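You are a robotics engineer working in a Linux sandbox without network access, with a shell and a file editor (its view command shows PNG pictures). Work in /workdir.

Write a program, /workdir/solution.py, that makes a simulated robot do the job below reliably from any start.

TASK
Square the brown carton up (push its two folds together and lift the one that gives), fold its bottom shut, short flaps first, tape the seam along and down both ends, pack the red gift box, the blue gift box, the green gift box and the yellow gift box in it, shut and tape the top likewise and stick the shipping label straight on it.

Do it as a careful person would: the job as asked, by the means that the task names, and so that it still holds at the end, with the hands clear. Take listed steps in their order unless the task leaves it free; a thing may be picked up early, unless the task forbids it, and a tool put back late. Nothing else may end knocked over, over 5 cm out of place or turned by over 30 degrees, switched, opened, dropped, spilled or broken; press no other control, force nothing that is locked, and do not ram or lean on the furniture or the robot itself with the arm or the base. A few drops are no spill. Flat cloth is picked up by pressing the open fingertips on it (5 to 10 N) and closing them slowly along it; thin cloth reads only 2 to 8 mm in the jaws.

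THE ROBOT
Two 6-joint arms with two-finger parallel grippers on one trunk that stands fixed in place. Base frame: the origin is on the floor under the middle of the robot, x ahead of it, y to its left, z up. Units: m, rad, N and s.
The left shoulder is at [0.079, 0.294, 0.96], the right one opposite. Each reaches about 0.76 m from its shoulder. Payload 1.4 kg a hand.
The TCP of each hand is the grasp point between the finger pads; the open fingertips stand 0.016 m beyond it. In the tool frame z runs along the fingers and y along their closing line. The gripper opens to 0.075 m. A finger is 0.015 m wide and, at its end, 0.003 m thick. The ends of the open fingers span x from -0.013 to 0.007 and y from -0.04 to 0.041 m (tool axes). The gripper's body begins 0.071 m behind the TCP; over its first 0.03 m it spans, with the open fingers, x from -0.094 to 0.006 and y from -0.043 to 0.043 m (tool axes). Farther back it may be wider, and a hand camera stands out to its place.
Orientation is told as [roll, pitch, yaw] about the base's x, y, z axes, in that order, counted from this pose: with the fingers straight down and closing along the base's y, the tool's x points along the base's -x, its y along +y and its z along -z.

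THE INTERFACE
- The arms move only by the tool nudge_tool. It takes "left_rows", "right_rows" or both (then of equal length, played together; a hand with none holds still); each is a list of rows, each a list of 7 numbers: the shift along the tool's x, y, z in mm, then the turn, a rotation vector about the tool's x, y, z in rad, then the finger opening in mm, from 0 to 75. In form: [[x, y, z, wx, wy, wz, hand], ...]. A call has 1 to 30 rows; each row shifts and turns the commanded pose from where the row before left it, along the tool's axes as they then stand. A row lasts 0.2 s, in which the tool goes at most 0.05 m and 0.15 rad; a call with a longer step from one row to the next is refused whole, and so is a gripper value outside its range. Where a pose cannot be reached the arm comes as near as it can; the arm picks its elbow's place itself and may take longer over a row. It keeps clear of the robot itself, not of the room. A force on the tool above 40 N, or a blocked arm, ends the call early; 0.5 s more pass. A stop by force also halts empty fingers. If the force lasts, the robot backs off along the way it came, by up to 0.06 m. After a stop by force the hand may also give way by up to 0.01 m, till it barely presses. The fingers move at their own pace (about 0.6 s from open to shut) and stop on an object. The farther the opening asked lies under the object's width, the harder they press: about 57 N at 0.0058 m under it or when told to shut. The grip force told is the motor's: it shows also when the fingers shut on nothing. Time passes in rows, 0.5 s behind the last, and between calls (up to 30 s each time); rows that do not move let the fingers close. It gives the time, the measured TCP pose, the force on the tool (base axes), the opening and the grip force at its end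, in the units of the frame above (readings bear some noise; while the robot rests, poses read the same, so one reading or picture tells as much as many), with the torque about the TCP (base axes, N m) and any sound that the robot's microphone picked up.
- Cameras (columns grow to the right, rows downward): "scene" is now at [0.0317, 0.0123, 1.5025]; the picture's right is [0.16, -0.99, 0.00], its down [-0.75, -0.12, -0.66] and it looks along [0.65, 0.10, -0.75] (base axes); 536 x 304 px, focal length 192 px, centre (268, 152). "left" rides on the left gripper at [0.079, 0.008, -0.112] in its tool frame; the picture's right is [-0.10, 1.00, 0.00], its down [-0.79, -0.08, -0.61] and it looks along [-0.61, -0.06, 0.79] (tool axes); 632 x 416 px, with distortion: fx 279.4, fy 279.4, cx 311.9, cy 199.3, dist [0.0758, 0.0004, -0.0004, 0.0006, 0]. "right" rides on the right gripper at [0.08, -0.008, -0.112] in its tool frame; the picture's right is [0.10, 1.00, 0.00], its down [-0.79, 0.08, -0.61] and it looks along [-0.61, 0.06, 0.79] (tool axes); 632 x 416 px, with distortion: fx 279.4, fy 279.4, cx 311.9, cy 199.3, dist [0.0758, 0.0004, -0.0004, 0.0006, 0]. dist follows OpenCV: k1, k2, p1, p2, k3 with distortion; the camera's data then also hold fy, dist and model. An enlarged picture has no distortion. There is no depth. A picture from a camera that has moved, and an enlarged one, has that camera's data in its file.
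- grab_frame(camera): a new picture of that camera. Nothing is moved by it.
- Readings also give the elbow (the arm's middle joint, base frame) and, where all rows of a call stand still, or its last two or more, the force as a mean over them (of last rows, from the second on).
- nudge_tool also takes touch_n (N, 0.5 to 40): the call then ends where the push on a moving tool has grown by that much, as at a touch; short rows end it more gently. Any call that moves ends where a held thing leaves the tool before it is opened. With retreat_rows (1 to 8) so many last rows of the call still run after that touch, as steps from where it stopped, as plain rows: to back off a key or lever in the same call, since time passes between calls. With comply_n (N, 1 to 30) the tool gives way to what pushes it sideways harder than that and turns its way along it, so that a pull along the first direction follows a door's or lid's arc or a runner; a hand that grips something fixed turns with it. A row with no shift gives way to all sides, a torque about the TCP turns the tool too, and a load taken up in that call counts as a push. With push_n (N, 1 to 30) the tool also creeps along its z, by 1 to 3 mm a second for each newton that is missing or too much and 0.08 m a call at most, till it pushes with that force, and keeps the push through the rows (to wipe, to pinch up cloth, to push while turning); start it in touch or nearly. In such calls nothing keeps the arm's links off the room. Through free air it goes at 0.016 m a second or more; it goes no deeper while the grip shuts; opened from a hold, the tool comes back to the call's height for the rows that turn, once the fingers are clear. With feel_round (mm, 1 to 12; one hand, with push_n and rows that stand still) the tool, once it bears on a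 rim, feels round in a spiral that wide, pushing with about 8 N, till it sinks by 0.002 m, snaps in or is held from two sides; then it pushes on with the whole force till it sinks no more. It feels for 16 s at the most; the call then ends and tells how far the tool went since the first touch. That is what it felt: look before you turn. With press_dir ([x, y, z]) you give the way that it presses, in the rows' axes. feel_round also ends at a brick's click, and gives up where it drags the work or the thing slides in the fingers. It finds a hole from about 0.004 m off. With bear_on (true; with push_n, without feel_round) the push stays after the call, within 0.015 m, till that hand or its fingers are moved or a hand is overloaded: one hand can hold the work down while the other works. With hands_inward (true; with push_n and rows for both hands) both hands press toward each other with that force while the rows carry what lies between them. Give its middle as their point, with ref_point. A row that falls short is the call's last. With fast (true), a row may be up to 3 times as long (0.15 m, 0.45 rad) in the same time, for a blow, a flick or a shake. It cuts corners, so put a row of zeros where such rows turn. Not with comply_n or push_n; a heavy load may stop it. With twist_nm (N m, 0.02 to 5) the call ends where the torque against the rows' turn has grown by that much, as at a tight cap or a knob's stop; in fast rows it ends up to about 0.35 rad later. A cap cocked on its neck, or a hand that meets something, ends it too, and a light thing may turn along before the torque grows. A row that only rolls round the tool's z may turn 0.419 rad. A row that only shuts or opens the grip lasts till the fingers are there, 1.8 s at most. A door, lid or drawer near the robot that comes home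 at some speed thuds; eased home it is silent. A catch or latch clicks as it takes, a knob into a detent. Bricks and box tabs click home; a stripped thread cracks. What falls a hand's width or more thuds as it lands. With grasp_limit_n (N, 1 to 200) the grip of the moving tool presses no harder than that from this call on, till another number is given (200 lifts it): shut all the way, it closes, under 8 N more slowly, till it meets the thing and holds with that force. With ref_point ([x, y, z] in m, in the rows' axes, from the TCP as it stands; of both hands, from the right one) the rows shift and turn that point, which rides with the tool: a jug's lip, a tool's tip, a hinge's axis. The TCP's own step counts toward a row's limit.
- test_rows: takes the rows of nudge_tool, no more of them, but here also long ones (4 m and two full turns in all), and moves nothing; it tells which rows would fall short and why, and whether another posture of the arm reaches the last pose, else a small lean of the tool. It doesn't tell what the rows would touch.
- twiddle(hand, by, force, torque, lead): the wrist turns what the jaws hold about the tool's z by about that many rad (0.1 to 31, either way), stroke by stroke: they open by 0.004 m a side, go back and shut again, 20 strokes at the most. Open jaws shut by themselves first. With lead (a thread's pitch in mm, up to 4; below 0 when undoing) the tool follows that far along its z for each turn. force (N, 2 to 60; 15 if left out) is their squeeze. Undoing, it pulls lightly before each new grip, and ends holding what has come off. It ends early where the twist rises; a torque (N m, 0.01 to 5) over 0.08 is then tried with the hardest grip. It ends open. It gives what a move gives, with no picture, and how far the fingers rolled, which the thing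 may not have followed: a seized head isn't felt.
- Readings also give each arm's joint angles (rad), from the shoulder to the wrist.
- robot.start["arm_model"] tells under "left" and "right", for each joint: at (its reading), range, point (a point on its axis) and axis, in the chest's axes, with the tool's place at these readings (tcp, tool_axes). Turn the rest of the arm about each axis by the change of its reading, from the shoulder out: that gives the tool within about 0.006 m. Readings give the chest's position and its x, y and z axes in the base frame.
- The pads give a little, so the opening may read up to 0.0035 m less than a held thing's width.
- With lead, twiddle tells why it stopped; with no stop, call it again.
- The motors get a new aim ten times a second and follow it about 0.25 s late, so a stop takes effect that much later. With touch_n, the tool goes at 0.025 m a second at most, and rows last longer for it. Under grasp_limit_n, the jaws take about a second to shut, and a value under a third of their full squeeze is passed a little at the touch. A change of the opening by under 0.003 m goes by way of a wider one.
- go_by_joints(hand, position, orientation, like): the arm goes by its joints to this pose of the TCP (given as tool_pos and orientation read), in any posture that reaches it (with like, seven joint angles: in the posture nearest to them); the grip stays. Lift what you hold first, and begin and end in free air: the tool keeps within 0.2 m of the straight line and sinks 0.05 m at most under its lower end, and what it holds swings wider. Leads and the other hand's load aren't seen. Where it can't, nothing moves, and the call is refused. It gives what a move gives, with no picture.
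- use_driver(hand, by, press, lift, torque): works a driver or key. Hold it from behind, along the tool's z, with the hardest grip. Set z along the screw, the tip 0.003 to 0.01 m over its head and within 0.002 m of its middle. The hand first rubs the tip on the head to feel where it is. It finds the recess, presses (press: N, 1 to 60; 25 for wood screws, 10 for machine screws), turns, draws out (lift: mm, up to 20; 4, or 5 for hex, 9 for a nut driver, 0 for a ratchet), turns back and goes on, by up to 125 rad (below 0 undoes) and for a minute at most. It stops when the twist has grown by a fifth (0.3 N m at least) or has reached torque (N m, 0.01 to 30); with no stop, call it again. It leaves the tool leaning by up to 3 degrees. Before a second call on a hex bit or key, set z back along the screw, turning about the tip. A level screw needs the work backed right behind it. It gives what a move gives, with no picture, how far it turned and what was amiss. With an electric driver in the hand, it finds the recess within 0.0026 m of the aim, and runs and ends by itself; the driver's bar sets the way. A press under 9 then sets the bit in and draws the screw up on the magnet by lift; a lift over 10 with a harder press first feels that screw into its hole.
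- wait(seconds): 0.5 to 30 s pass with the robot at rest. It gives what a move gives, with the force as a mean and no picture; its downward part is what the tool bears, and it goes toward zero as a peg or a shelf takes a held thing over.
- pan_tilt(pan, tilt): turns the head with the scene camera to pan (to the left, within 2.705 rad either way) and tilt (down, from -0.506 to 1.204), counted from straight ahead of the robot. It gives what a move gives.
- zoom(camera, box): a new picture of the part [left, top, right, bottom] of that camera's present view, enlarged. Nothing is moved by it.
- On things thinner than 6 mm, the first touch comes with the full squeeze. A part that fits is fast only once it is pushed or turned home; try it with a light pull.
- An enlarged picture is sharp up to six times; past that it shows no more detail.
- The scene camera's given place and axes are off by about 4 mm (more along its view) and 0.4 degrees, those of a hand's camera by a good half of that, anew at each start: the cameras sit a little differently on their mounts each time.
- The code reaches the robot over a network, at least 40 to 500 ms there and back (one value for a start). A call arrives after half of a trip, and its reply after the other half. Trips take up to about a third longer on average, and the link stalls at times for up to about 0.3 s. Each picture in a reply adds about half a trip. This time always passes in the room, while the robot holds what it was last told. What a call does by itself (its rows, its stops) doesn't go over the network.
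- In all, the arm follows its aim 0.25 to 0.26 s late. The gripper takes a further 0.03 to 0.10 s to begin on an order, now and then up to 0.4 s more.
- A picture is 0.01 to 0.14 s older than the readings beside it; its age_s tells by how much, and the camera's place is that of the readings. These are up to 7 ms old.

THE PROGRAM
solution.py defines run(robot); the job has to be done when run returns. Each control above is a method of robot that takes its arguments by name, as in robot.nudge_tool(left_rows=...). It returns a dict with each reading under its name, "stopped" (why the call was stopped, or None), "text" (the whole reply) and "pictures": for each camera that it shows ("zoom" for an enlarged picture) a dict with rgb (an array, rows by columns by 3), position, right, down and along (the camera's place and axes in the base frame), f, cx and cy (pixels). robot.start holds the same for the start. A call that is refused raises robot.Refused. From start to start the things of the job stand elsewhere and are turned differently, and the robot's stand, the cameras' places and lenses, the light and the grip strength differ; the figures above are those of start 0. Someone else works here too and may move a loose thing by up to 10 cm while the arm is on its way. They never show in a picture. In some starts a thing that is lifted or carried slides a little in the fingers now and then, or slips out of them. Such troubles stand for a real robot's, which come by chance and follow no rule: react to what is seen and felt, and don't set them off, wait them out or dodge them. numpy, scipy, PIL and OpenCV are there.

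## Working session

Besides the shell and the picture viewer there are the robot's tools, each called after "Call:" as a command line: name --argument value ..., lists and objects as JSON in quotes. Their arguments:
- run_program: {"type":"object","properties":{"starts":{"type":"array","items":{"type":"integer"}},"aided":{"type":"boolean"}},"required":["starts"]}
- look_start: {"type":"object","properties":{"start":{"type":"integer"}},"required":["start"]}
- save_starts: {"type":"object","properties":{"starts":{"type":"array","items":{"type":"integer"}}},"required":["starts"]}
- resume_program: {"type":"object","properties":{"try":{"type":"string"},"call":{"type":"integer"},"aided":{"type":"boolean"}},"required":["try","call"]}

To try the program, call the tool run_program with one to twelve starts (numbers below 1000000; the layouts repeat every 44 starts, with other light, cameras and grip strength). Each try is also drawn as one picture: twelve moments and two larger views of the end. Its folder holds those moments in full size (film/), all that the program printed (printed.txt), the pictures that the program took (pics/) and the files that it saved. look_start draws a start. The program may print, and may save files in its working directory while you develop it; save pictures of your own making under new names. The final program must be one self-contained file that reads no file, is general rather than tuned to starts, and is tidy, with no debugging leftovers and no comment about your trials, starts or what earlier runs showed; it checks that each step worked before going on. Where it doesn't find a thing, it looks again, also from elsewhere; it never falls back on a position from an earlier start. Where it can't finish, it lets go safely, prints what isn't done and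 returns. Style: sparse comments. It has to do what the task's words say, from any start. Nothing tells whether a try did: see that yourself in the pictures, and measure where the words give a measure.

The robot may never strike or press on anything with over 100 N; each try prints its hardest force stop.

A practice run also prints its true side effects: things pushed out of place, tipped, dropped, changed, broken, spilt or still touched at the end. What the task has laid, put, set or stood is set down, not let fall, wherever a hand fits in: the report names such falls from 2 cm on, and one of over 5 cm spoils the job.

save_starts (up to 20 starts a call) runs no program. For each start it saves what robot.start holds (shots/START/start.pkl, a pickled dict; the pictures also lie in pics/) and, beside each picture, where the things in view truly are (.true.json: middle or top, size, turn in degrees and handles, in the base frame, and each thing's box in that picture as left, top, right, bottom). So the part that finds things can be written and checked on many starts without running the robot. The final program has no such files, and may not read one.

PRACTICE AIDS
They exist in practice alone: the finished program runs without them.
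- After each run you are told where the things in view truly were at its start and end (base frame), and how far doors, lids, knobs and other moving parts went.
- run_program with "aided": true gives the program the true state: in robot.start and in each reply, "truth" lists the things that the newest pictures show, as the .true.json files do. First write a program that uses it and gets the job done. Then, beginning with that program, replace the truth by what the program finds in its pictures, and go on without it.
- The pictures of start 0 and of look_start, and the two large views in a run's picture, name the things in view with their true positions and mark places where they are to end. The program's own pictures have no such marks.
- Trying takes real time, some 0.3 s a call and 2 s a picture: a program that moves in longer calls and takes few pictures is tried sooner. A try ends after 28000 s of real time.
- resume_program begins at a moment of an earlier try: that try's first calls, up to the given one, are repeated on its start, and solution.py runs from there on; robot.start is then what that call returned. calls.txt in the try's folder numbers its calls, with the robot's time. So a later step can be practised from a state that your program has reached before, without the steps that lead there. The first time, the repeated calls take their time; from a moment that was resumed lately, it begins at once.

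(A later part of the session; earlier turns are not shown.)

```bash
cd /workdir && wc -l src/*.py && cat src/p8_tape.py
```

```text
  217 src/p1_geometry.py
  238 src/p2_motion.py
  217 src/p3_vision.py
  255 src/p4_eyes.py
  122 src/p5_job.py
  191 src/p6_gifts.py
  307 src/p7_fold.py
  295 src/p8_tape.py
   81 src/p8z_label.py
   70 src/p9_job.py
 1993 total


# ---------------------------------------------------------------- taping

GUN_HOLDS = [tip(GRASP - 0.02 * Z, rot(Y, -lean) @ DOWN) for lean in (22, 27, 17, 32, 38, 12, 45, 7, 2, 52)]
TAPING_HOLDS = GUN_HOLDS[:5]
END = HALF[0] + BOARD
SAG = 0.006


def sway(u):
    """How far the loaded wrist gives way sideways as the roller nears the robot."""
    return np.interp(u, (0.02, 0.1), (0, 0.0055))


class Taper(Folder):
    def hold_gun(self, hold):
        self.hold = hold
        self.right.bear(3.8, apply(inv(hold), 0.015 * X), apply(inv(hold), ROLLER))

    def holds_gun(self):
        return self.right.jaw < 15 < self.right.width < 32

    def need_gun(self):
        if not self.holds_gun():
            raise Trouble("the tape gun has slipped out of the fingers")

    def gun_margin(self, hold, *places):
        return min(0.04, self.right.margin(*(shifted(T @ hold, up * Z) for T in places for up in (0, 0.115))))

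    def gun_spots(self, yaw):
        return [level(x, y, GUN_HEIGHT, yaw) for x in np.arange(max(0.38, self.front + 0.12), 0.58, 0.015) for y in np.arange(-0.55, -0.26, 0.02)]

    def gun_room(self, T):
        return room(apply(T, grid((-0.15, 0.155), (-0.063, 0.063))), self.things()[len(GUN_BLOCKS):] + self.carton())

    def gun_rest(self, holds=TAPING_HOLDS):
        """Where the gun waits: in its own place, or in the nearest one that is out of the carton's way and suits one of the holds."""
        def handy(T):
            return room(apply(self.place, WORK_AREA), apply(T, GUN_BLOCKS)) > 0.015 and any(self.gun_margin(hold, T) > 0.02 for hold in holds)

        spots = sorted(self.gun_spots(np.clip(yaw_of(self.home), -10, 15)), key=lambda T: apart(T, self.home))
        return self.home if handy(self.home) else next((T for T in spots if self.gun_room(T) > 0.015 and handy(slid(T, (-0.01, 0.02, 0)))), self.home)

    def take_gun(self, *bound_for):
        arm, doubted = self.right, None
        for _ in range(6):
            arm.bear()
            self.park("right")
            self.find_gun()
            hold = max(GUN_HOLDS, key=lambda H: self.gun_margin(H, self.gun, *bound_for))
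            self.hop(TABLE + 0.12, right=shifted(self.gun @ hold, 0.08 * Z), jaw=60, exact=True, grasp_limit_n=200)
            seen, share = fit_on_table(self.eyes.look("right"), GUN, self.gun, (24, 14, 7, 3))
            if share > 0.66 and apart(seen, self.gun)[0] < 0.02:
                self.gun = seen
            elif doubted is None or apart(doubted, self.gun)[0] > 0.01:
                doubted = self.gun
                continue
            self.move(right=shifted(self.gun @ hold, 0.045 * Z), speed=0.05, exact=True)
            self.move(right=self.gun @ hold, speed=0.05, exact=True)
            self.settle("right")
            self.grip("right", 0)
            self.gun_out = True
            if self.holds_gun():
                self.hold_gun(hold)
                self.move(right=shifted(self.gun @ hold, 0.1 * Z), speed=0.06)
            if self.holds_gun():
                return
            self.grip("right", 60)
        raise Trouble("the tape gun does not come up")

    def gun_way(self):
        """Poses by which the gun is turned upright, low over a free part of the table, and raised beside the carton."""
        spot = max(self.gun_spots(0), key=lambda T: 6 * min(self.gun_room(T), 0.04) - norm(T[:2, 3] - [max(0.42, self.front + 0.2), -0.35]))
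        start, end = (joints_for("right", T) for T in (shifted(spot @ self.hold, 0.1 * Z), self.gun_at(-0.15, 0.04, 55)))
        way = []
        for share, up in ((0, 0.09), (0.25, 0.04), (0.5, 0.04), (0.75, 0.04), (0.85, self.seam()[2, 3] - TABLE + 0.02)):
            R = (fk("right", start + share * (end - start) * [-0.7, 1, 1, 1, 1, 1]) @ inv(self.hold))[:3, :3]
            way.append(pose([*spot[:2, 3], TABLE + up - (GUN_BLOCKS @ R[2]).min()], R) @ self.hold)
        return way

    def lay_gun(self, place):
        for _ in range(4):
            if not self.holds_gun():
                self.take_gun(place)
            spot = place if self.gun_margin(self.hold, place) > -0.02 else self.gun_rest([self.hold])
            hand = spot @ self.hold
            upright = (self.right.goal @ inv(self.hold))[2, 2] < 0.5
            self.swing(right=(self.gun_way()[::-1] if upright else []) + [shifted(hand, 0.1 * Z)], speed=0.15)
            if self.holds_gun():
                self.move(right=shifted(hand, 0.015 * Z), speed=0.06, exact=True)
            if self.holds_gun():
                self.move(right=hand, speed=0.02)
            self.right.bear()
            self.move(right=self.right.goal, exact=True)
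            self.open_slowly("right", (26, 32, 40, 50, 60))
            self.move(right=self.right.eased(raised(self.right.goal, TABLE + 0.1), 0), speed=0.06)
            self.park("right")
            self.gun = spot
            self.find_gun()
            if within(self.gun, place, 0.028, 18):
                self.gun_out = not within(self.gun, self.home, 0.028, 18)
                return
        raise Trouble("the tape gun does not lie in its place")

    def rest_gun(self):
        if self.holds_gun() or self.gun_out or self.gun_rest() is not self.home:
            self.lay_gun(self.gun_rest())

    def put_gun_back(self):
        if self.gun_out:
            self.lay_gun(self.home)

    def check_hold(self):
        """The hand's camera shows whether the gun has slid in the fingers since it was taken up."""
        T = self.right.at @ inv(self.hold)
        seen = held_gun_in(self.eyes.look("right"), T, {"red": [HANDLE]}, range(0, 41, 8), (0, 0.01, 0.02), (30, 16, 7, 3))
        if self.holds_gun() and not within(seen, T, 0.018, 8):
            self.hold_gun(inv(seen) @ self.right.at)

    def see_seam(self):
        self.need_gun()
        gun = apply(self.right.at @ inv(self.hold), GUN_BLOCKS)
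        view = self.eyes.zoom(np.concatenate([*gun, *self.carton()]), 0.015)
        view.hidden |= cv2.dilate(view.cover(gun), None, iterations=8)
        found = carton_in(view, [self.box], self.upper, self.lower)
        if found is not None:
            self.box = found[0]
        return view

    def see_gun(self):
        """Takes from one picture where the carton stands and how the gun sits in the hand."""
        view = self.see_seam()
        view.hidden = view.blank()
        view.hide(arm_balls("left", self.left.at, self.left.width))
        seen = held_gun_in(view, self.right.at @ inv(self.hold), GUN_WITH_TAPE, range(-12, 17, 4), [0], (16, 12, 7, 3))
        self.hold_gun(inv(seen) @ self.right.at)

    def seam(self):
        """The middle of the shut flaps, with x toward the robot."""
        return level(*apply(self.box, (HINGE[1] + BOARD / 2) * Z), yaw_of(self.box) + 180)

    def roller(self):
        return apply(inv(self.seam()), self.right.end)

    def gun_pose(self, u, w, pitch, skew=0):
        return self.seam() @ pose([u, sway(u), w] + self.felt, rot(Z, skew) @ axes(Y, vec(-cos(pitch), 0, -sin(pitch)))) @ pose(-ROLLER)

    def gun_leeway(self, gun):
        hand, handle = gun @ self.hold, apply(gun, np.linspace(HANDLE[:4], HANDLE[4:], 5).reshape(-1, 3))
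        return min((self.right.margin(hand) - 0.08) / 6, room(arm_balls("right", hand, 22)[:-15], TRUNK + [RIGHT_SHOULDER]) - 0.01, room(handle, TRUNK) - 0.012)

    def gun_at(self, u, w, pitch):
        """The hand's pose that puts the roller so far along the seam and so high, with the pitch as near as the arm allows."""
        tight = []
        for more, skew in sorted(itertools.product(range(-20, 21, 2), range(-6, 7, 2)), key=lambda c: c[0] ** 2 + 1.3 * c[1] ** 2):
            gun = self.gun_pose(u, w, pitch + more, skew)
            if (leeway := self.gun_leeway(gun)) > 0:
                return gun @ self.hold
            tight.append((gun, leeway - abs(more) / 2000))
        return best(tight, -np.inf) @ self.hold

    def run_roller(self, slope, press, stations):
        """Presses the roller along a face of the carton, mending its way at each station, until the tape is heard to part."""
        arm, R = self.right, self.seam()[:3, :3]
        along, _, out = rot(Y, slope).T
        for u, w, pitch in stations:
            self.need_gun()
            if "snap" in self.heard:
                return
            arm.goal = arm.at
            self.move(right=self.gun_at(u + ROLLER_RADIUS * out[0], w + ROLLER_RADIUS * out[2], pitch), speed=0.02, spin=12, rest=1,
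                      push={"right": R @ (self.drag[0] * along + self.drag[1] * Y - press * out)})
            miss = arm.miss @ R
            self.drag = np.clip(self.drag - vec(50 * miss @ along, 35 * miss[1]), -2.5, 2.5)
            self.felt = np.clip(self.felt + 0.7 * (miss @ out) * out, [-0.025, 0, -0.012], [0.025, 0, 0.012])

    def need_tape(self, rips):
        """Tape that has taken hold is heard to rip off its roll."""
        heard, self.heard = self.heard, ""
        if "snap" in heard or heard.count("rip") < rips:
            raise Trouble("the tape has parted early" if "snap" in heard else "the tape does not take hold")

    def fly_roller(self, *stations):
        self.right.goal, self.drag = self.right.at, np.zeros(2)
        self.move(right=[self.right.goal] + [self.gun_at(*station) for station in stations], speed=0.04, spin=20, exact=True)

    def bear_down(self, force, along=0.0):
        self.move(left=self.left.goal, push={"left": self.seam()[:3, :3] @ vec(along, 0, -force)})

    def inch(self, step, flatten=0.0):
        """A small step up or down a wall that keeps the roller in line."""
        arm, across = self.right, self.seam()[:3, 1]
        self.need_gun()
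        u, v, _ = self.roller()
        arm.goal = shifted(arm.goal, 0.4 * (sway(u) - v) * across)
        roller = apply(arm.goal, arm.push_at)
        self.move(right=pose(roller + step * Z, rot(across, flatten)) @ pose(-roller) @ arm.goal, speed=abs(step) / 0.6, push={"right": arm.push})

    def press_tail(self, end, pitch):
        """Presses the roller on an end wall and inches it down until tape is heard to pay out near the wall's middle."""
        arm, out = self.right, end * self.seam()[:3, 0]
        self.felt = SAG * Z
        on_wall = self.gun_at(end * (END + ROLLER_RADIUS), -0.024, pitch)
        self.move(right=[on_wall, on_wall], speed=0.02, rest=1, push={"right": [-1.5 * out, -5 * out]})
        if end > 0:
            self.move(right=shifted(on_wall, np.clip(arm.miss @ out, -0.01, 0) * out), speed=0.02, push={"right": -5 * out})
        self.see_seam()
        for _ in range(20):
            w, known = self.roller()[2], len(self.heard)
            if w > 0.006:
                raise Trouble("the roller has slipped over the carton's edge")
            if w < -0.046 or arm.miss[2] > 0.018 or "snap" in self.heard:
                break
            self.inch(-0.003)
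            if "rip" in self.heard[:known] and "rip" in self.heard[known:] and (w + self.roller()[2]) / 2 < -0.027:
                break
        self.felt = vec(self.roller()[0] - end * (END + ROLLER_RADIUS), 0, 0)
        return self.roller()[2]

    def tape_far_end(self):
        self.heard = ""
        self.fly_roller((-0.15, 0.02, 62), (-0.142, -0.022, 76))
        self.bear_down(13, -3)
        lowest = self.press_tail(-1, 80)
        self.heard = ""
        for _ in range(10):
            if self.roller()[2] < min(lowest + 0.027, -0.01):
                self.inch(0.007, 1)
        self.heard = self.heard.split("snap")[-1]
        self.need_tape(1)
        on_wall, self.felt = self.right.at, vec(self.felt[0], 0, SAG)
        self.fly_roller((-0.128, 0.008, 75), (-0.13, 0.025, 70))
        self.bear_down(10)
        self.see_gun()
        self.felt[0] = np.clip(apply(inv(self.seam()) @ on_wall, self.right.push_at)[0] + END + ROLLER_RADIUS - 0.006, -0.008, 0.008)

    def tape_top(self):
        stations = lambda *places: [(u, 0, np.interp(u, (-0.1, 0, 0.1), (64, 48, 40))) for u in places]
        behind = lambda up, out=0.0: self.left.eased(self.box @ resting([0.06, 0.01 + out, HINGE[1] + 0.002 + up], rot(X, -40) @ axes(-Z, Y)))
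        self.fly_roller((-0.097, 0.025, 64))
        self.run_roller(0, 6.5, stations(-0.097, -0.085))
        self.need_tape(0)
        self.move(left=[self.straddle(0.01), shifted(self.straddle(0.03), vec(-0.02, 0.02, 0))], speed=0.05)
        self.swing(left=[shifted(self.straddle(0.04), vec(-0.05, 0.14, 0)), behind(0.04, 0.13)], jaw=40)
        self.see_gun()
        self.felt[0] = 0
        self.run_roller(0, 6.5, stations(*np.linspace(-0.068, 0.04, 7)))
        self.need_tape(2)
        self.move(left=behind(0.02))
        self.move(left=behind(0), push={"left": -8 * Z}, speed=0.04)
        self.see_gun()
        self.run_roller(0, 6.5, stations(0.058, 0.075, 0.09, 0.103))

    def tape_near_end(self):
        self.fly_roller((0.11, 0.02, 38), (0.135, 0.012, 38), (0.135, -0.012, 38))
        self.need_tape(1)
        self.bear_down(13, 2.3)
        self.right.goal = self.right.at
        lowest = self.press_tail(1, 38)
        self.run_roller(90, 5.5, [(END, lowest + 0.003, pitch) for pitch in range(42, 67, 4)])
        self.bear_down(12)
        self.fly_roller((0.15, -0.04, 52), (0.15, 0.04, 42))
        if "snap" not in self.heard or "rip" not in self.heard:
            raise Trouble("the tape is not pressed on and cut at the near end")

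    def tape_seam(self):
        self.felt = SAG * Z
        if not self.left.push.any():
            self.shut_again()
        well_held = lambda: self.holds_gun() and any(self.hold is hold for hold in TAPING_HOLDS)
        for _ in range(5):
            if self.holds_gun():
                self.rest_gun()
            self.take_gun()
            if well_held():
                self.swing(right=self.gun_way() + [self.gun_at(-0.15, 0.04, 55)], speed=0.15, exact=True)
                self.check_hold()
            if well_held():
                break
        self.see_gun()
        self.tape_far_end()
        self.tape_top()
        self.tape_near_end()
        self.move(left=shifted(self.left.goal, 0.04 * Z), speed=0.05)
        self.park("left")
        self.move(right=self.gun_at(0, 0.08, 40))

    def lift_gun_off(self):
        """Takes the gun off the carton from wherever it is. Rising, it draws the tape over its blade."""
        u, v, w = self.roller()
        if abs(v) < 0.08 and w < 0.07:
            self.felt, pitch = np.zeros(3), np.interp(u, (-0.12, 0, 0.12), (72, 52, 42))
            u += 0.015 * np.sign(u) * (w < 0.005)
            self.fly_roller((u, w + 0.01, pitch), (u, 0.04, pitch), (u, 0.09, 45))
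```

```bash
cd /workdir && cat src/p4_eyes.py
```

```text
# ---------------------------------------------------------------- finding things

def best(fits, least):
    T, share = max(fits, key=lambda found: found[1], default=(None, 0))
    return T if share >= least else None


def near_robot(p):
    return 0.1 < p[0] < 0.9 and abs(p[1]) < 0.75


def flat_in(view):
    """The coarse patches leave out a tape roll that touches the carton in the picture."""
    fits, coarse = [], int(0.16 * view.focal[0]) | 1
    for blob in view.blobs("card", TABLE + 0.008, 15)[:4] + view.blobs("card", TABLE + 0.008, coarse)[:1]:
        T, size = rectangle(blob, TABLE)
        if size[0] > 0.3 and 0.17 < size[1] < 0.4:
            T = slid(T, (0, 0, 90))
            fits.append(fit_on_table(view, {"lit card": FLAT}, T))
    T = best(fits, 0.3)
    if T is None:
        return None

    def slots(T):
        lines = [[(x, y, 0.012) for x in (-0.11, -0.09, -0.07, 0.07, 0.09, 0.11)] for y in np.linspace(0.02, 0.05, 31)]
        light = sample(view.rgb[..., 0], view.project(apply(T, lines))).mean(1)
        return light.min() / np.median(light)

    return best([fit_on_table(view, {"lit card": FLAT}, min(T, slid(T, (0, 0, 180)), key=slots))], 0.45)


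def carton_fits(view, T, parts, spread):
    """Fits of the shape parts(x) on the table near the pose T, each as ((pose, x), share)."""
    def tried(T):
        x, share = fit([(view, "card")], lambda x: [apply(slid(T, x), parts(x[3:]))], vec(0.03, 0.03, 15, *spread), (30, 16, 8, 4))
        return (slid(T, x), x[3:]), share

    fits, expected = [tried(T)], apply(T, parts(np.zeros(len(spread))))
    if fits[0][1] < 0.75:
        z = expected[..., 2].mean()
        for blob, outline in zip(view.blobs("card", z, 15)[:1], patches(view.cover(expected))):
            fits += [tried(slid(T, (*(blob.mean(0) - view.on_level(outline[:, 0], z).mean(0))[:2], a))) for a in (0, -20, 20)]
    return fits


def tube_in(view, flat):
    """The lying carton: the pose that it would have if it were pressed flat, and the angle by which it stands open."""
    fits = []
    for angle in (90, 4, 30, 60):
        if best(fits, 0.8) is None:
            parts = lambda x: apply(lying(angle + x[0]), carton_parts(corner=angle + x[0]))
            fits += [((T, angle + x[0]), share + 0.07 * (angle == 90)) for (T, x), share in carton_fits(view, flat, parts, [15])]
    return best(fits, 0.6)


def carton_in(view, poses, upper, lower):
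    """The squared carton near the best of these poses: its pose and the angles of its upper flaps."""
    parts = lambda x: carton_parts(upper + x[1:], lower, 90 + x[0])
    return best([((found, upper + x[1:]), share) for T in poses for (found, x), share in carton_fits(view, T, parts, (8, 6, 6, 6, 6))], 0.55)


def gift_patches(view, colour, z):
    for name in ("whole " + colour, "whole faint " + colour):
        for T, size in (rectangle(blob, z) for blob in view.blobs(name, z)[:5]):
            if 0.05 < size[0] < 0.15 and 0.03 < size[1] < 0.12 and near_robot(T[:3, 3]):
                yield name, T


def gift_fit(view, name, T, floor, tipping=0.001, doubt=0.0):
    def moved(x):
        tipped = slid(T, x) @ pose(R=rot(X, x[3]) @ rot(Y, x[4]))
        return shifted(tipped, (floor + x[5] - apply(tipped, GIFT_BLOCK)[:, 2].min()) * Z)

    reach = np.clip(0.014 * view.focal[0] / apart(T, view.T)[0], 4, 24)
    spread = vec(0.03, 0.03, 15, tipping, tipping, view.height_doubt)
    x, share = fit([(view, name)], lambda x: [[apply(moved(x), GIFT_BLOCK)]], spread, (reach, reach, reach / 2, 3))
    return moved(x), share - doubt


def gift_in(view, colour, where):
    """A gift box that lies on the table, else on top of another one, else leans on something."""
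    def starts(floor):
        return [(name, slid(T, (0, 0, a))) for name, T in gift_patches(view, colour, floor + GIFT[2] / 2) if where(T) for a in (0, 45, 90, 135)]

    fits = [gift_fit(view, name, T, TABLE) for name, T in starts(TABLE)]
    if best(fits, 0.8) is None:
        fits += [gift_fit(view, name, T, TABLE + GIFT[2], doubt=0.05) for name, T in starts(TABLE + GIFT[2])]
    if best(fits, 0.55) is None:
        fits += [gift_fit(view, name, T @ pose(R=rot(axis, 25)), TABLE, 6, 0.3) for name, T in starts(TABLE) for axis in (X, -X, Y, -Y)]
    return best(fits, 0.55)


def gift_near(view, colour, T):
    floor = apply(T, GIFT_BLOCK)[:, 2].min()
    return best([gift_fit(view, name, slid(T, (*(patch - T)[:2, 3], a)), floor)
                 for name, patch in gift_patches(view, colour, T[2, 3]) if apart(patch, T)[0] < 0.06 for a in (0, 45, 90, -45)], 0.55)


def gun_in(view, may_have_fallen):
    fits, red = [], [rectangle(blob, GUN_HEIGHT) for blob in view.blobs("red", GUN_HEIGHT + ROLL[2])[:8]]
    for (hub, size), (handle, length) in itertools.permutations(red, 2):
        d = (hub - handle)[:3, 3]
        if 0.06 < size[1] <= size[0] < 0.09 and length[0] > 0.09 and 0.1 < norm(d) < 0.18:
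            T = level(*hub[:3, 3], deg(np.arctan2(d[1], d[0])) - 8) @ pose(-ROLL * [1, 1, 0])
            fits.append(fit_on_table(view, GUN, T))
    for rest in map(gun_rolled, (-180, -90, 90) if may_have_fallen and best(fits, 0.6) is None else ()):
        middle = apply(rest, HANDLE).mean(0)
        for handle, length in (rectangle(blob, TABLE + middle[2]) for blob in view.blobs("red", TABLE + middle[2])[:3]):
            for yaw in (0, 180) if length[0] > 0.1 else ():
                T, share = fit_on_table(view, GUN, slid(handle, (0, 0, yaw)) @ pose(-middle) @ rest, (30, 20, 14, 7, 3))
                fits.append((T, share - 0.1))
    return best(fits, 0.35)


def held_gun_in(view, T, model, angles, depths, reaches):
    """The gun near the pose T. It may have slid between the pads or turned about them."""
    def tried(angle, depth):
        moved = lambda x: T @ pose(GRASP - depth * Z, rot(Y, angle)) @ small(x) @ pose(-GRASP)
        x, share = fit([(view, name) for name in model], lambda x: placed(model, moved(x)), vec(0.004, 0.001, 0.003, 0.01, 0.04, 0.007), reaches)
        return moved(x), share - 0.002 * abs(angle) - 2 * depth

    seen = best([tried(angle, depth) for angle in angles for depth in depths], 0.2)
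    return T if seen is None else seen


def label_in(view, z=LABEL_HEIGHT):
    def barcode(T):
        return sample(view.rgb[..., 1], view.project(apply(T, grid((-0.044, -0.028), (-0.022, 0.022))))).mean()

    fits = []
    for blob in view.blobs("paper", z)[:10]:
        T, size = rectangle(blob, z)
        if norm(size - [0.114, 0.076]) < 0.03:
            fits.append(fit_on_table(view, {"whole paper": [LABEL]}, min(T, slid(T, (0, 0, 180)), key=barcode), (7, 3)))
    return best(fits, 0.6)


def held_label_in(view, T):
    """The label as it droops from the fingers: the pose near T that it would have if it stood out level."""
    def moved(x):
        return T @ pose(PINCH) @ level(*x[:2], 0, x[2]) @ pose(-PINCH)

    def tried(droop):
        def shape(x):
            slopes = 22 + x[3] + (droop + x[4]) * vec(0, 0, 0.6, 0.9, 1)
            spine = PINCH + np.cumsum(vec(-0.015, 0.0285, 0.0285, 0.0285, 0.0285)[:, None] * np.column_stack([cos(slopes), 0 * slopes, -sin(slopes)]), 0)
            return [[apply(moved(x), [p + y * Y for p in spine[k:k + 2] for y in (-0.038, 0.038)]) for k in range(4)]]

        x, share = fit([(view, "whole paper")], shape, vec(0.008, 0.012, 10, 5, 10), (40, 24, 12, 5, 3))
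        return moved(x), share

    return best(map(tried, (0, 20, 40)), 0.4)


def leaflet_in(view, known):
    """The leaflet as a list of at most one block. Its drawings are the only brown that belongs to no known thing."""
    drawings = [blob for blob in view.blobs("card", TABLE, 3) if 0.5 < blob[:, 0].min() < 1.2 and abs(blob[:, 1].mean()) < 0.5
                and room(blob.mean(0)[None], known) > 0.05]
    if len(drawings) < 2:
        return []
    x, y, _ = np.concatenate(drawings).T
    return [apply(pose([x.min() - 0.035, y.mean(), TABLE], rot(Y, 25)), block((0, -0.26, 0), (0.05, 0.26, 0.3)))]


def table_edges_in(view, things):
    """The x of the table's front edge and the y of its left one, from the long straight steps of light beyond the things on it."""
    def steps(xs, ys, axis):
        points = np.stack(np.broadcast_arrays(*np.meshgrid(xs, ys, indexing="ij"), TABLE), -1).swapaxes(0, axis)
        light = np.log(5 + sample(view.rgb.mean(2), view.project(points)))
        change = np.pad(np.median(light[4:] - light[:-4], axis=1), 2)
        return change - median_filter(change, 17)

    xs, ys, depth = np.arange(things[:, 0].min() - 0.01, 0.15, -0.003), np.arange(0.42, 0.76, 0.003), np.linspace(0.38, 0.72, 80)
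    ahead = abs(steps(xs, np.linspace(-0.55, 0.45, 150), 0))
    sides = steps(depth, ys - TABLE_WIDTH, 1) + 3 * abs(steps(depth, ys, 1))
    return xs[np.argmax(ahead >= min(0.6 * ahead.max(), 0.08))], max(ys[sides.argmax()], things[:, 1].max() + 0.08)


def camera_mount(side):
    s = SIDE[side]
    return pose([0.0795, 0.008 * s, -0.112], axes(vec(-0.61, -0.06 * s, 0.79), vec(-0.1 * s, 1, 0)))


def viewpoints(arm, middle, other_arm, count=9):
    """Postures, as unlike each other as may be, in which a hand's camera looks at a point of the table."""
    s, mount, pool = SIDE[arm.side], camera_mount(arm.side), []
    for yaw, lean, pitch, far in itertools.product((-30, 0, 45, 90, 120), (0, 20, 40), (0, 20, 40), (0.26, 0.32, 0.38, 0.44)):
        T = pose(middle, rot(X, -s * lean) @ rot(Y, -pitch) @ rot(Z, -s * yaw) @ DOWN) @ pose(-apply(mount, far * unit([0, -0.25, 1])))
        if arm.margin(T) > 0.12 and (T @ mount)[2, 3] > TABLE + 0.5 * far:
            spheres = arm_balls(arm.side, T, 75)
            x, y, z, r = spheres.T
            if min(z - r) > TABLE + 0.1 and max(x + r) < 0.6 and max(s * y + r) < 0.45 and min(x[:40]) > 0.13 and gap(spheres, other_arm) > 0.06:
                pool.append((arm.joints(T) * [2, 2, 1.5, 1, 1, 0.7], T))
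    chosen = pool[:1]
    while len(chosen) < min(count, len(pool)):
        chosen.append(max(pool, key=lambda a: min(norm(a[0] - b[0]) for b in chosen)))
    return [T for _, T in sorted(chosen, key=lambda a: -a[0][5])]


class Eyes:
    def __init__(self, robot, body):
        self.robot, self.body = robot, body
        self.white = {name: white_of(picture["rgb"]) for name, picture in robot.start["pictures"].items()}
        self.error = {name: np.eye(4) for name in self.white}
        self.scene = None

    def view(self, picture, camera):
        view = View(picture, self.white[camera])
        if camera in SIDE:
            arm = self.body.arms[camera]
            view.q, view.mount = arm.q + arm.slack, inv(arm.told) @ view.T
            view.T, view.height_doubt = arm.at @ view.mount, 0.003
        view.T = view.T @ self.error[camera]
        for side, arm in self.body.arms.items():
            view.hide(arm_balls(side, arm.at, arm.width))
        return view

    def look(self, camera="scene"):
        return self.view(self.robot.grab_frame(camera=camera)["pictures"][camera], camera)

    def face(self, pan=0.0, tilt=1.0):
        self.robot.pan_tilt(pan=pan, tilt=tilt)
        self.scene = self.look()

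    def zoom(self, points, border=0.05):
        size = vec(*self.scene.rgb.shape[1::-1])
        px = self.scene.project(np.reshape(points, (-1, 1, 3)) + block((-border, -border, 0), (border, border, 0)))
        low, high = px.min((0, 1)), px.max((0, 1))
        half = size / 2 * np.clip(np.max((high - low) / size), 1 / 6, 1)
        middle = np.clip((low + high) / 2, half, size - half)
        reply = self.robot.zoom(camera="scene", box=[*(middle - half).tolist(), *(middle + half).tolist()])
        return self.view(reply["pictures"]["zoom"], "scene")

    def calibrate_head(self, view, flat):
        """The flat carton's known size tells how the head camera really sits. Gives the carton's pose."""
        spread = vec(0.004, 0.004, 0.008, 0.007, 0.007, 0.007, 0.03, 0.03, 5)
        shape = lambda x: [apply(view.T @ inv(view.T @ small(x)) @ slid(flat, x[6:]), FLAT)]
        x, _ = fit([(view, "lit card")], shape, spread, (5, 3))
        self.error["scene"] = self.error["scene"] @ small(x)
        return slid(flat, x[6:])

    def calibrate_arm(self, arm, views, flat):
        """Finds an arm's joint zeros, base and camera mount from its own pictures of the flat carton."""
        shoulder = pose(SHOULDER[arm.side])
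        base = lambda x: shoulder @ small(x[6:]) @ inv(shoulder)
        camera = lambda view, x: base(x) @ fk(arm.side, view.q + x[:6]) @ view.mount @ small(x[12:])
        spread = np.repeat([0.015, 0.04, 0.008, 0.015, 0.0015, 0.003], 3)
        x, share = fit([(view, "lit card") for view in views],
                       lambda x: [apply(view.T @ inv(camera(view, x)) @ flat, FLAT) for view in views], spread, (40, 30, 16, 8, 4, 3))
        if share > 0.6:
            arm.offset, arm.base, self.error[arm.side] = x[:6], base(x), small(x[12:])
            arm.goal = arm.at
        return share > 0.6
```

```bash
cd /workdir && cat src/p1_geometry.py src/p2_motion.py
```

```text
"""Erects a carton, tapes its bottom, packs four gift boxes, tapes its top and labels it."""
import contextlib
import itertools
import re

import cv2
import numpy as np
from scipy.ndimage import map_coordinates, median_filter
from scipy.optimize import least_squares
from scipy.spatial.transform import Rotation

TABLE, TABLE_WIDTH = 0.74, 1.3
X, Y, Z = np.eye(3)
DOWN = np.diag([-1.0, 1.0, -1.0])
SIDE = {"left": 1.0, "right": -1.0}
rad, deg, norm = np.radians, np.degrees, np.linalg.norm


class Trouble(Exception):
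    pass


# ---------------------------------------------------------------- geometry

def vec(*v):
    return np.array(v, float)


def unit(v):
    return np.asarray(v, float) / norm(v)


def sin(degrees):
    return np.sin(rad(degrees))


def cos(degrees):
    return np.cos(rad(degrees))


def wrap(degrees, period=360):
    return (degrees + period / 2) % period - period / 2


def turn(vector):
    return cv2.Rodrigues(np.array(vector, float))[0]


def turn_of(R):
    return Rotation.from_matrix(R).as_rotvec()


def rot(axis, degrees):
    return turn(unit(axis) * rad(degrees))


def axes(z, x):
    z = unit(z)
    x = unit(x - z * (z @ x))
    return np.column_stack([x, np.cross(z, x), z])


def pose(p=(0, 0, 0), R=np.eye(3)):
    T = np.eye(4)
    T[:3, :3], T[:3, 3] = R, p
    return T


def small(x):
    return pose(x[:3], turn(x[3:6]))


def level(x, y, z, yaw):
    return pose([x, y, z], rot(Z, yaw))


def yaw_of(T):
    return deg(np.arctan2(T[1, 0], T[0, 0]))


def inv(T):
    return pose(-T[:3, :3].T @ T[:3, 3], T[:3, :3].T)


def apply(T, points):
    return np.asarray(points, float) @ T[:3, :3].T + T[:3, 3]


def shifted(T, d):
    return pose(T[:3, 3] + d, T[:3, :3])


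def raised(T, height):
    return shifted(T, max(0.0, height - T[2, 3]) * Z)


def slid(T, x):
    """T moved on the table by x[0], x[1] and turned about its own origin by x[2] degrees."""
    return pose(T[:3, 3] + [x[0], x[1], 0], rot(Z, x[2]) @ T[:3, :3])


def apart(A, B):
    return norm(A[:3, 3] - B[:3, 3]), deg(norm(turn_of(A[:3, :3].T @ B[:3, :3])))


def within(A, B, distance, degrees):
    return bool(np.all(np.less(apart(A, B), (distance, degrees))))


def blend(A, B, s):
    return pose(A[:3, 3] + s * (B[:3, 3] - A[:3, 3]), A[:3, :3] @ turn(turn_of(A[:3, :3].T @ B[:3, :3]) * s))


def block(low, high):
    return np.array(list(itertools.product(*zip(low, high))), float)


def grid(xs, ys, z=0.0, count=15):
    return np.array([[x, y, z] for x in np.linspace(*xs, count) for y in np.linspace(*ys, count)])


def drum(x, y, radius, low, high):
    return np.array([[x + radius * cos(a), y + radius * sin(a), z] for a in range(0, 360, 15) for z in (low, high)])


def both(f):
    return {side: f(side) for side in SIDE}


# ---------------------------------------------------------------- kinematics

LIMITS = np.array([[-2.583, 3.019], [-1.535, 2.059], [0.45, 3.054], [-1.535, 1.535], [0.035, 3.106], [-2.059, 2.059]])
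SHOULDER = both(lambda side: vec(0.06, 0.3 * SIDE[side], 0.96))
FINGERTIP = vec(-0.003, 0, 0.016)


def tip(p, R):
    """The TCP pose that puts the fingertips at p."""
    return pose(p, R) @ pose(-FINGERTIP)


def resting(p, R, jaw=0):
    """The TCP pose with the fingertips over p and their lowest corner at its height."""
    return shifted(tip(p, R), abs(R[2, :2]) @ [0.01, 0.003 + jaw / 2000] * Z)


def joints_for(side, T):
    s = SIDE[side]
    wrist = apply(T, [-0.044, 0, -0.1663]) - SHOULDER[side]
    yaw = np.arctan2(wrist[1], wrist[0])
    M = turn(-yaw * Z) @ T[:3, :3] @ DOWN
    pitch, roll, spin = np.arctan2(M[0, 2], M[2, 2]), -np.arcsin(np.clip(M[1, 2], -1, 1)), np.arctan2(M[1, 0], M[1, 1])
    r = np.hypot(wrist[0], wrist[1]) - 0.02 + 0.074 * np.sin(pitch)
    h = wrist[2] + 0.074 * np.cos(pitch)
    d, a, b = np.hypot(r, h), 0.264, 0.2522
    bend = np.arccos(np.clip((d * d - a * a - b * b) / (2 * a * b), -1, 1))
    shoulder = np.arctan2(r, h) - np.arctan2(b * np.sin(bend), a + b * np.cos(bend))
    elbow = bend + 0.2402
    return vec(-s * yaw, shoulder, elbow, pitch + np.pi - shoulder - elbow, np.pi / 2 + s * roll, s * spin)


def links(side, q):
    """Frames of the upper arm, the forearm, the wrist and the TCP."""
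    s = SIDE[side]
    upper = pose(SHOULDER[side], turn(-s * q[0] * Z)) @ pose([0.02, 0, 0], turn(q[1] * Y))
    fore = upper @ pose([0, 0, 0.264], turn((q[2] - np.pi / 2) * Y))
    wrist = fore @ pose([0.245, 0, 0.06], turn((q[3] - np.pi / 2) * Y))
    hand = wrist @ pose([0, 0, -0.074], turn(s * (q[4] - np.pi / 2) * X) @ turn(s * q[5] * Z) @ DOWN)
    return upper, fore, wrist, hand @ pose([0.044, 0, 0.1663])


def fk(side, q):
    return links(side, q)[-1]


def jacobian(side, q):
    T = fk(side, q)
    changes = [(fk(side, q + d) - T) / 1e-5 for d in np.eye(6) * 1e-5]
    return np.array([np.r_[D[:3, 3], (D[:3, :3] @ T[:3, :3].T)[[2, 0, 1], [1, 2, 0]]] for D in changes]).T


def balls(T, *runs):
    """Rows of (x, y, z, radius) along straight runs, each given by its two ends and a count."""
    rows = np.concatenate([np.linspace(a, b, n) for a, b, n in runs]) / 1000
    return np.column_stack([apply(T, rows[:, :3]), rows[:, 3]])


def hand_balls(side, T, jaw):
    runs = [((-44, 0, -110, 34), (-44, 0, -200, 36), 4), ((-5, 0, -150, 9), (70, 8 * SIDE[side], -125, 9), 6),
            ((88, 8 * SIDE[side], -122, 16),) * 2 + (1,), ((-12, 0, -86, 20), (-76, 0, -86, 20), 3)]
    for s in (-1, 1):
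        y = s * jaw / 2
        runs += [((2, y + 2 * s, 11, 5), (-6, y + 13 * s, -62, 14), 6), ((-9, y + 2 * s, 11, 5), (-62, y + 9 * s, -62, 12), 7),
                 ((-12, 27 * s, -86, 20), (-76, 27 * s, -86, 20), 3)]
    return balls(T, *runs)


def arm_balls(side, T, jaw):
    upper, fore, wrist, _ = links(side, joints_for(side, T))
    return np.concatenate([hand_balls(side, T, jaw), balls(wrist, ((0, 0, 0, 42), (44, 0, -74, 46), 3)),
                           balls(fore, ((10, 0, 50, 46), (245, 0, 60, 36), 8)), balls(upper, ((0, 0, 0, 48), (0, 0, 264, 48), 7))])


def gap(a, b):
    return np.min(norm(a[:, None, :3] - b[:, :3], axis=-1) - a[:, 3:] - b[:, 3])


def room(spheres, blocks):
    """The least distance from spheres or points to blocks."""
    least = 1.0
    for corners in blocks:
        edges = corners[[4, 2, 1]] - corners[0]
        size = norm(edges, axis=1)
        d = abs((spheres[:, :3] - corners.mean(0)) @ (edges.T / size)) - size / 2
        least = min(least, np.min(norm(np.maximum(d, 0), axis=1) + np.minimum(d.max(1), 0) - spheres[:, 3:].sum(1)))
    return least


# ---------------------------------------------------------------- motion

STIFFNESS = vec(80, 80, 80, 10, 10, 10)
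FRICTION = vec(6.5, 7, 7, 24, 19, 15) / 1000
PLAY = 0.002
TRUNK = [block((-0.2, -0.41, 0), (0.15, 0.41, 0.89)), block((-0.1, -0.06, 0), (0.07, 0.06, 0.96))]
RIGHT_SHOULDER = block((0, -0.36, 0.89), (0.12, -0.24, 1))


class Arm:
    """Turns wanted poses and pushes into commands for soft joints with friction, play and false zeros."""

    def __init__(self, side, reading):
        self.side = side
        self.base, self.offset = np.eye(4), np.zeros(6)
        self.q, self.slack = np.zeros(6), np.zeros(6)
        self.jaw = 75.0
        self.bear()
        self.take(reading)
        self.relax()
        self.command = self.told

    def bear(self, weight=0.0, weight_at=FINGERTIP, push_at=FINGERTIP):
        self.weight, self.weight_at, self.push_at = weight, weight_at, push_at

    def take(self, reading):
        R = Rotation.from_euler("xyz", reading[self.side + "_orientation"]).as_matrix() @ DOWN
        self.told = pose(reading[self.side + "_tool_pos"], R)
        q = joints_for(self.side, self.told)
        self.q, self.slack = q, np.clip(self.slack + self.q - q, -PLAY, PLAY)
        self.angles = [float(a) for a in reading[self.side + "_joint angles"]]
        self.width = reading[self.side + "_width"] * 1000

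    @property
    def at(self):
        return self.base @ fk(self.side, self.q + self.slack + self.offset)

    @property
    def end(self):
        return apply(self.at, self.push_at)

    @property
    def miss(self):
        return self.end - apply(self.goal, self.push_at)

    def joints(self, T):
        return joints_for(self.side, inv(self.base) @ T) - self.offset

    def margin(self, *poses):
        """What the joints have to spare (rad). Beyond the stretched arm's reach it falls with the distance."""
        q = np.array([self.joints(T) for T in poses])
        spare = np.minimum(q - LIMITS[:, 0], LIMITS[:, 1] - q)
        for k in np.flatnonzero(q[:, 2] < LIMITS[2, 0]):
            spare[k, 2] = -3 * apart(self.base @ fk(self.side, np.clip(q[k], *LIMITS.T) + self.offset), poses[k])[0]
        camera_off_trunk = room(np.array([apply(T, [0.09, 0, -0.122]) for T in poses]), TRUNK) - 0.033
        return min(spare.min(), 6 * camera_off_trunk)

    def eased(self, T, spare=0.1):
        """The pose itself, or the least pitched one with the same fingertip place that the arm can take."""
        across = turn(-SIDE[self.side] * self.joints(T)[0] * Z) @ Y
        best, most = T, -np.inf
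        for angle in sorted(range(-70, 41, 2), key=abs):
            other = tip(apply(T, FINGERTIP), rot(across, angle) @ T[:3, :3])
            if (margin := self.margin(other)) > spare:
                return other
            if margin > most + 0.005:
                best, most = other, margin
        return best

    def relax(self):
        self.lead, self.push = np.zeros(6), np.zeros(3)
        self.command, self.goal = self.aim(self.q, self.push), self.at

    def give(self, q, push):
        R = fk(self.side, q)[:3, :3]
        lift = self.weight * Z
        wrench = np.r_[push + lift, np.cross(R @ self.push_at, push) + np.cross(R @ self.weight_at, lift)]
        return jacobian(self.side, q).T @ wrench / STIFFNESS if wrench.any() else np.zeros(6)

    def aim(self, q, push):
        """The command for these joint angles. The friction of shoulder and elbow grows with what they bear."""
        upper, *frames = links(self.side, q)
        reach = np.array([(T - upper)[:3, 3] for T in frames]) @ np.cross(upper[:3, 1], Z)
        give = self.give(q, push)
        borne = vec(0, reach @ [0.15, 0.19, 0.07] - give[1], 0.07 - give[2], 0, 0, 0)
        return fk(self.side, np.clip(q + give + self.lead * (FRICTION + 0.19 * abs(borne)), LIMITS[:, 0] + 0.01, LIMITS[:, 1] - 0.01))

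    def row(self, T, push, relax=False):
        q = self.joints(T)
        step = q - self.joints(self.goal)
        self.lead = np.zeros(6) if relax else np.clip(self.lead + np.clip(step / 0.003, -0.7, 0.7), -1, 1)
        d = inv(self.command) @ self.aim(q, push)
        d = blend(np.eye(4), d, 1 / max(1.0, norm(d[:3, 3]) / 0.049, norm(turn_of(d[:3, :3])) / 0.148))
        self.command, self.goal, self.push = self.command @ d, T, push
        return [*(d[:3, 3] * 1000).tolist(), *turn_of(d[:3, :3]).tolist(), self.jaw]

    def command_before(self, rows):
        T = self.command
        for row in reversed(rows):
            T = T @ inv(pose(np.divide(row[:3], 1000), turn(np.array(row[3:6]))))
        return T


def as_paths(left, right):
    return {s: [p] if isinstance(p, np.ndarray) else list(p) for s, p in zip(SIDE, (left, right)) if p is not None}


class Body:
    def __init__(self, robot):
        self.robot = robot
        self.arms = both(lambda s: Arm(s, robot.start))
        self.left, self.right = self.arms.values()
        self.heard, self.wall, self.strained = "", 0.48, False

    def read(self, reply):
        self.heard += " ".join(line for line in reply["text"].split("\n") if line.startswith("heard"))
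        for arm in self.arms.values():
            arm.take(reply)

    def send(self, rows, **options):
        """Plays rows and tells whether they ran to their end."""
        count = len(next(iter(rows.values())))
        size = int(np.ceil(count / np.ceil(count / 30)))
        for k in range(0, count, size):
            try:
                reply = self.robot.nudge_tool(**{s + "_rows": r[k:k + size] for s, r in rows.items()}, **options)
            except self.robot.Refused as refusal:
                reply = {**self.robot.wait(seconds=0.5), "stopped": str(refusal)}
            self.read(reply)
            if reply["stopped"] or "out of reach" in reply["text"]:
                self.strained = "blocked" in reply["text"] and all(self.arms[s].push.any() for s in rows)
                measured, short = "is now the measured" in reply["text"], re.search(r"out of reach.*?row (\d+)", reply["text"])
                for s, arm in self.arms.items():
                    guess = arm.told if measured or s not in rows else arm.command_before(rows[s][k + (int(short[1]) if short else 0):])
                    if s in rows:
                        arm.relax()
                    if s in rows or measured:
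                        self.command_anew(arm, guess)
                if reply["stopped"] and not self.strained and "left the tool" not in reply["text"]:
                    raise Trouble(f"a move was stopped ({reply['stopped']})")
                return False
        return True

    def command_anew(self, arm, guess):
        """Rows count from the last command, which a call that is cut short leaves uncertain."""
        orientation = Rotation.from_matrix(arm.command[:3, :3] @ DOWN).as_euler("xyz")
        try:
            self.read(self.robot.go_by_joints(hand=arm.side, position=arm.command[:3, 3].tolist(), orientation=orientation.tolist(), like=arm.angles))
        except self.robot.Refused:
            arm.command = guess

    def move(self, left=None, right=None, speed=0.1, spin=30, jaw=None, push=None, rest=0, exact=False, resume=True, **options):
        """Runs one or both hands through their poses, each pushing (N, base axes) as given for them."""
        paths = as_paths(left, right)
        steps = {s: [self.arms[s].goal] for s in paths}
        pushes = {s: [self.arms[s].push] for s in paths}
        for k in range(max(map(len, paths.values()))):
            legs = {s: (steps[s][-1], p[min(k, len(p) - 1)]) for s, p in paths.items()}
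            wanted = {s: np.atleast_2d((push or {}).get(s, np.zeros(3)))[:k + 1][-1] for s in paths}
            seconds = max(max(*np.divide(apart(*legs[s]), (speed, spin)), norm(wanted[s] - pushes[s][-1]) / 18) for s in paths)
            n = max(1, int(np.ceil(seconds / 0.2 - 1e-6)))
            for s in paths:
                steps[s] += [blend(*legs[s], (i + 1) / n) for i in range(n)]
                pushes[s] += list(np.linspace(pushes[s][-1], wanted[s], n + 1)[1:])
        for s in paths:
            if self.arms[s].margin(*steps[s]) < min(0, self.arms[s].margin(steps[s][0])) - 0.05:
                raise Trouble(f"the {s} hand cannot reach its work")
        rows = {}
        for s in paths:
            arm = self.arms[s]
            if jaw is not None:
                arm.jaw = float(jaw[s] if isinstance(jaw, dict) else jaw)
            rows[s] = [arm.row(T, f) for T, f in zip(steps[s][1:], pushes[s][1:])]
            rows[s] += [arm.row(arm.goal, arm.push) for _ in range(rest + 2 * exact)]
            if exact:
                rows[s].append(arm.row(arm.goal, arm.push, relax=True))
        if not self.send(rows, **options) and resume and not any(arm.weight and arm.width < 5 for arm in self.arms.values()):
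            k = np.argmin(sum(np.array([apart(T, self.arms[s].goal) for T in steps[s]]) @ [1, 0.002] for s in paths))
            self.move(**{s: steps[s][k:] for s in paths}, speed=speed, spin=spin, rest=rest, exact=exact, resume=False,
                      push={s: np.multiply(pushes[s][k:], 0.75 if self.strained else 1) for s in paths}, **options)

    def rub(self, press, left=None, right=None, drag=0.6, tolerance=0.004, **options):
        """Moves hands that press down on something, making up at each pose for what friction has held them back."""
        paths = as_paths(left, right)
        count = len(next(iter(paths.values())))
        lead = {s: (self.arms[s].at - p[0])[2, 3] * Z for s, p in paths.items()}
        pull = {}
        for k in range(count + 2):
            goals = {s: p[min(k, count - 1)] for s, p in paths.items()}
            for s in paths if k < count else ():
                way = (goals[s] - self.arms[s].at)[:3, 3] * [1, 1, 0]
                pull[s] = drag * way / max(norm(way), 0.008)
            self.move(**{s: shifted(goals[s], lead[s]) for s in paths}, push={s: press * (pull[s] - Z) for s in paths}, **options)
            misses = {s: self.arms[s].end - apply(goals[s], self.arms[s].push_at) for s in paths}
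            lead = {s: np.r_[np.clip(lead[s][:2] - 0.8 * misses[s][:2], -0.04, 0.04), max(misses[s][2], 0)] for s in paths}
            if k >= count - 1 and max(norm(miss[:2]) for miss in misses.values()) < tolerance:
                return

    def swing(self, left=None, right=None, speed=0.2, **options):
        """Free travel: the TCP goes straight from pose to pose while the wrist joints turn evenly."""
        paths = as_paths(left, right)
        steps = {s: [self.arms[s].goal] for s in paths}
        for k in range(max(map(len, paths.values()))):
            legs = {s: (steps[s][-1], p[min(k, len(p) - 1)]) for s, p in paths.items()}
            ends = {s: [joints_for(s, T) for T in legs[s]] for s in paths}
            n = 1 + int(max(max(norm(ends[s][1] - ends[s][0]) / 0.13, apart(*legs[s])[0] / speed / 0.18) for s in paths))
            for s, t in itertools.product(paths, np.linspace(0, 1, n + 1)[1:]):
                by_joints = fk(s, ends[s][0] + t * (ends[s][1] - ends[s][0]))
                straight = pose(blend(*legs[s], t)[:3, 3], by_joints[:3, :3])
                spare = min(0.06, self.arms[s].margin(*legs[s]))
                steps[s].append(legs[s][1] if t == 1 else self.arms[s].eased(self.off_wall(s, straight), spare))
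        return self.move(**{s: p[1:] for s, p in steps.items()}, speed=speed, spin=41, **options)

    def off_wall(self, side, T):
        return shifted(T, min(0, self.wall - 0.012 - max(hand_balls(side, T, 75) @ [0, 1, 0, 1])) * Y)

    def hop(self, height, left=None, right=None, **options):
        """Free travel by way of a height."""
        ways = {s: [self.arms[s].eased(raised(T, height)) for T in (self.arms[s].goal, p[0])] + p for s, p in as_paths(left, right).items()}
        return self.swing(**ways, **options)

    def settle(self, side, tolerance=0.002):
        arm, goal = self.arms[side], self.arms[side].goal
        for gain in (0, 0.8):
            if norm(arm.miss) > tolerance:
                arm.lead = np.clip((arm.joints(goal) - arm.q) / 0.003, -1, 1)
                beyond = shifted(goal, -gain * np.clip(arm.miss, -0.007, 0.007))
                self.send({side: [arm.row(beyond, arm.push) for _ in range(3)] + [arm.row(goal, arm.push, relax=True)]})

    def grip(self, side, jaw, **options):
        self.arms[side].jaw = float(jaw)
        self.send({side: [[0.0] * 6 + [float(jaw)]] * 3}, **options)
        return self.arms[side].width

    def open_slowly(self, side, jaws):
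        self.arms[side].jaw = float(jaws[-1])
        self.send({side: [[0.0] * 6 + [float(jaw)] for jaw in jaws]})
```

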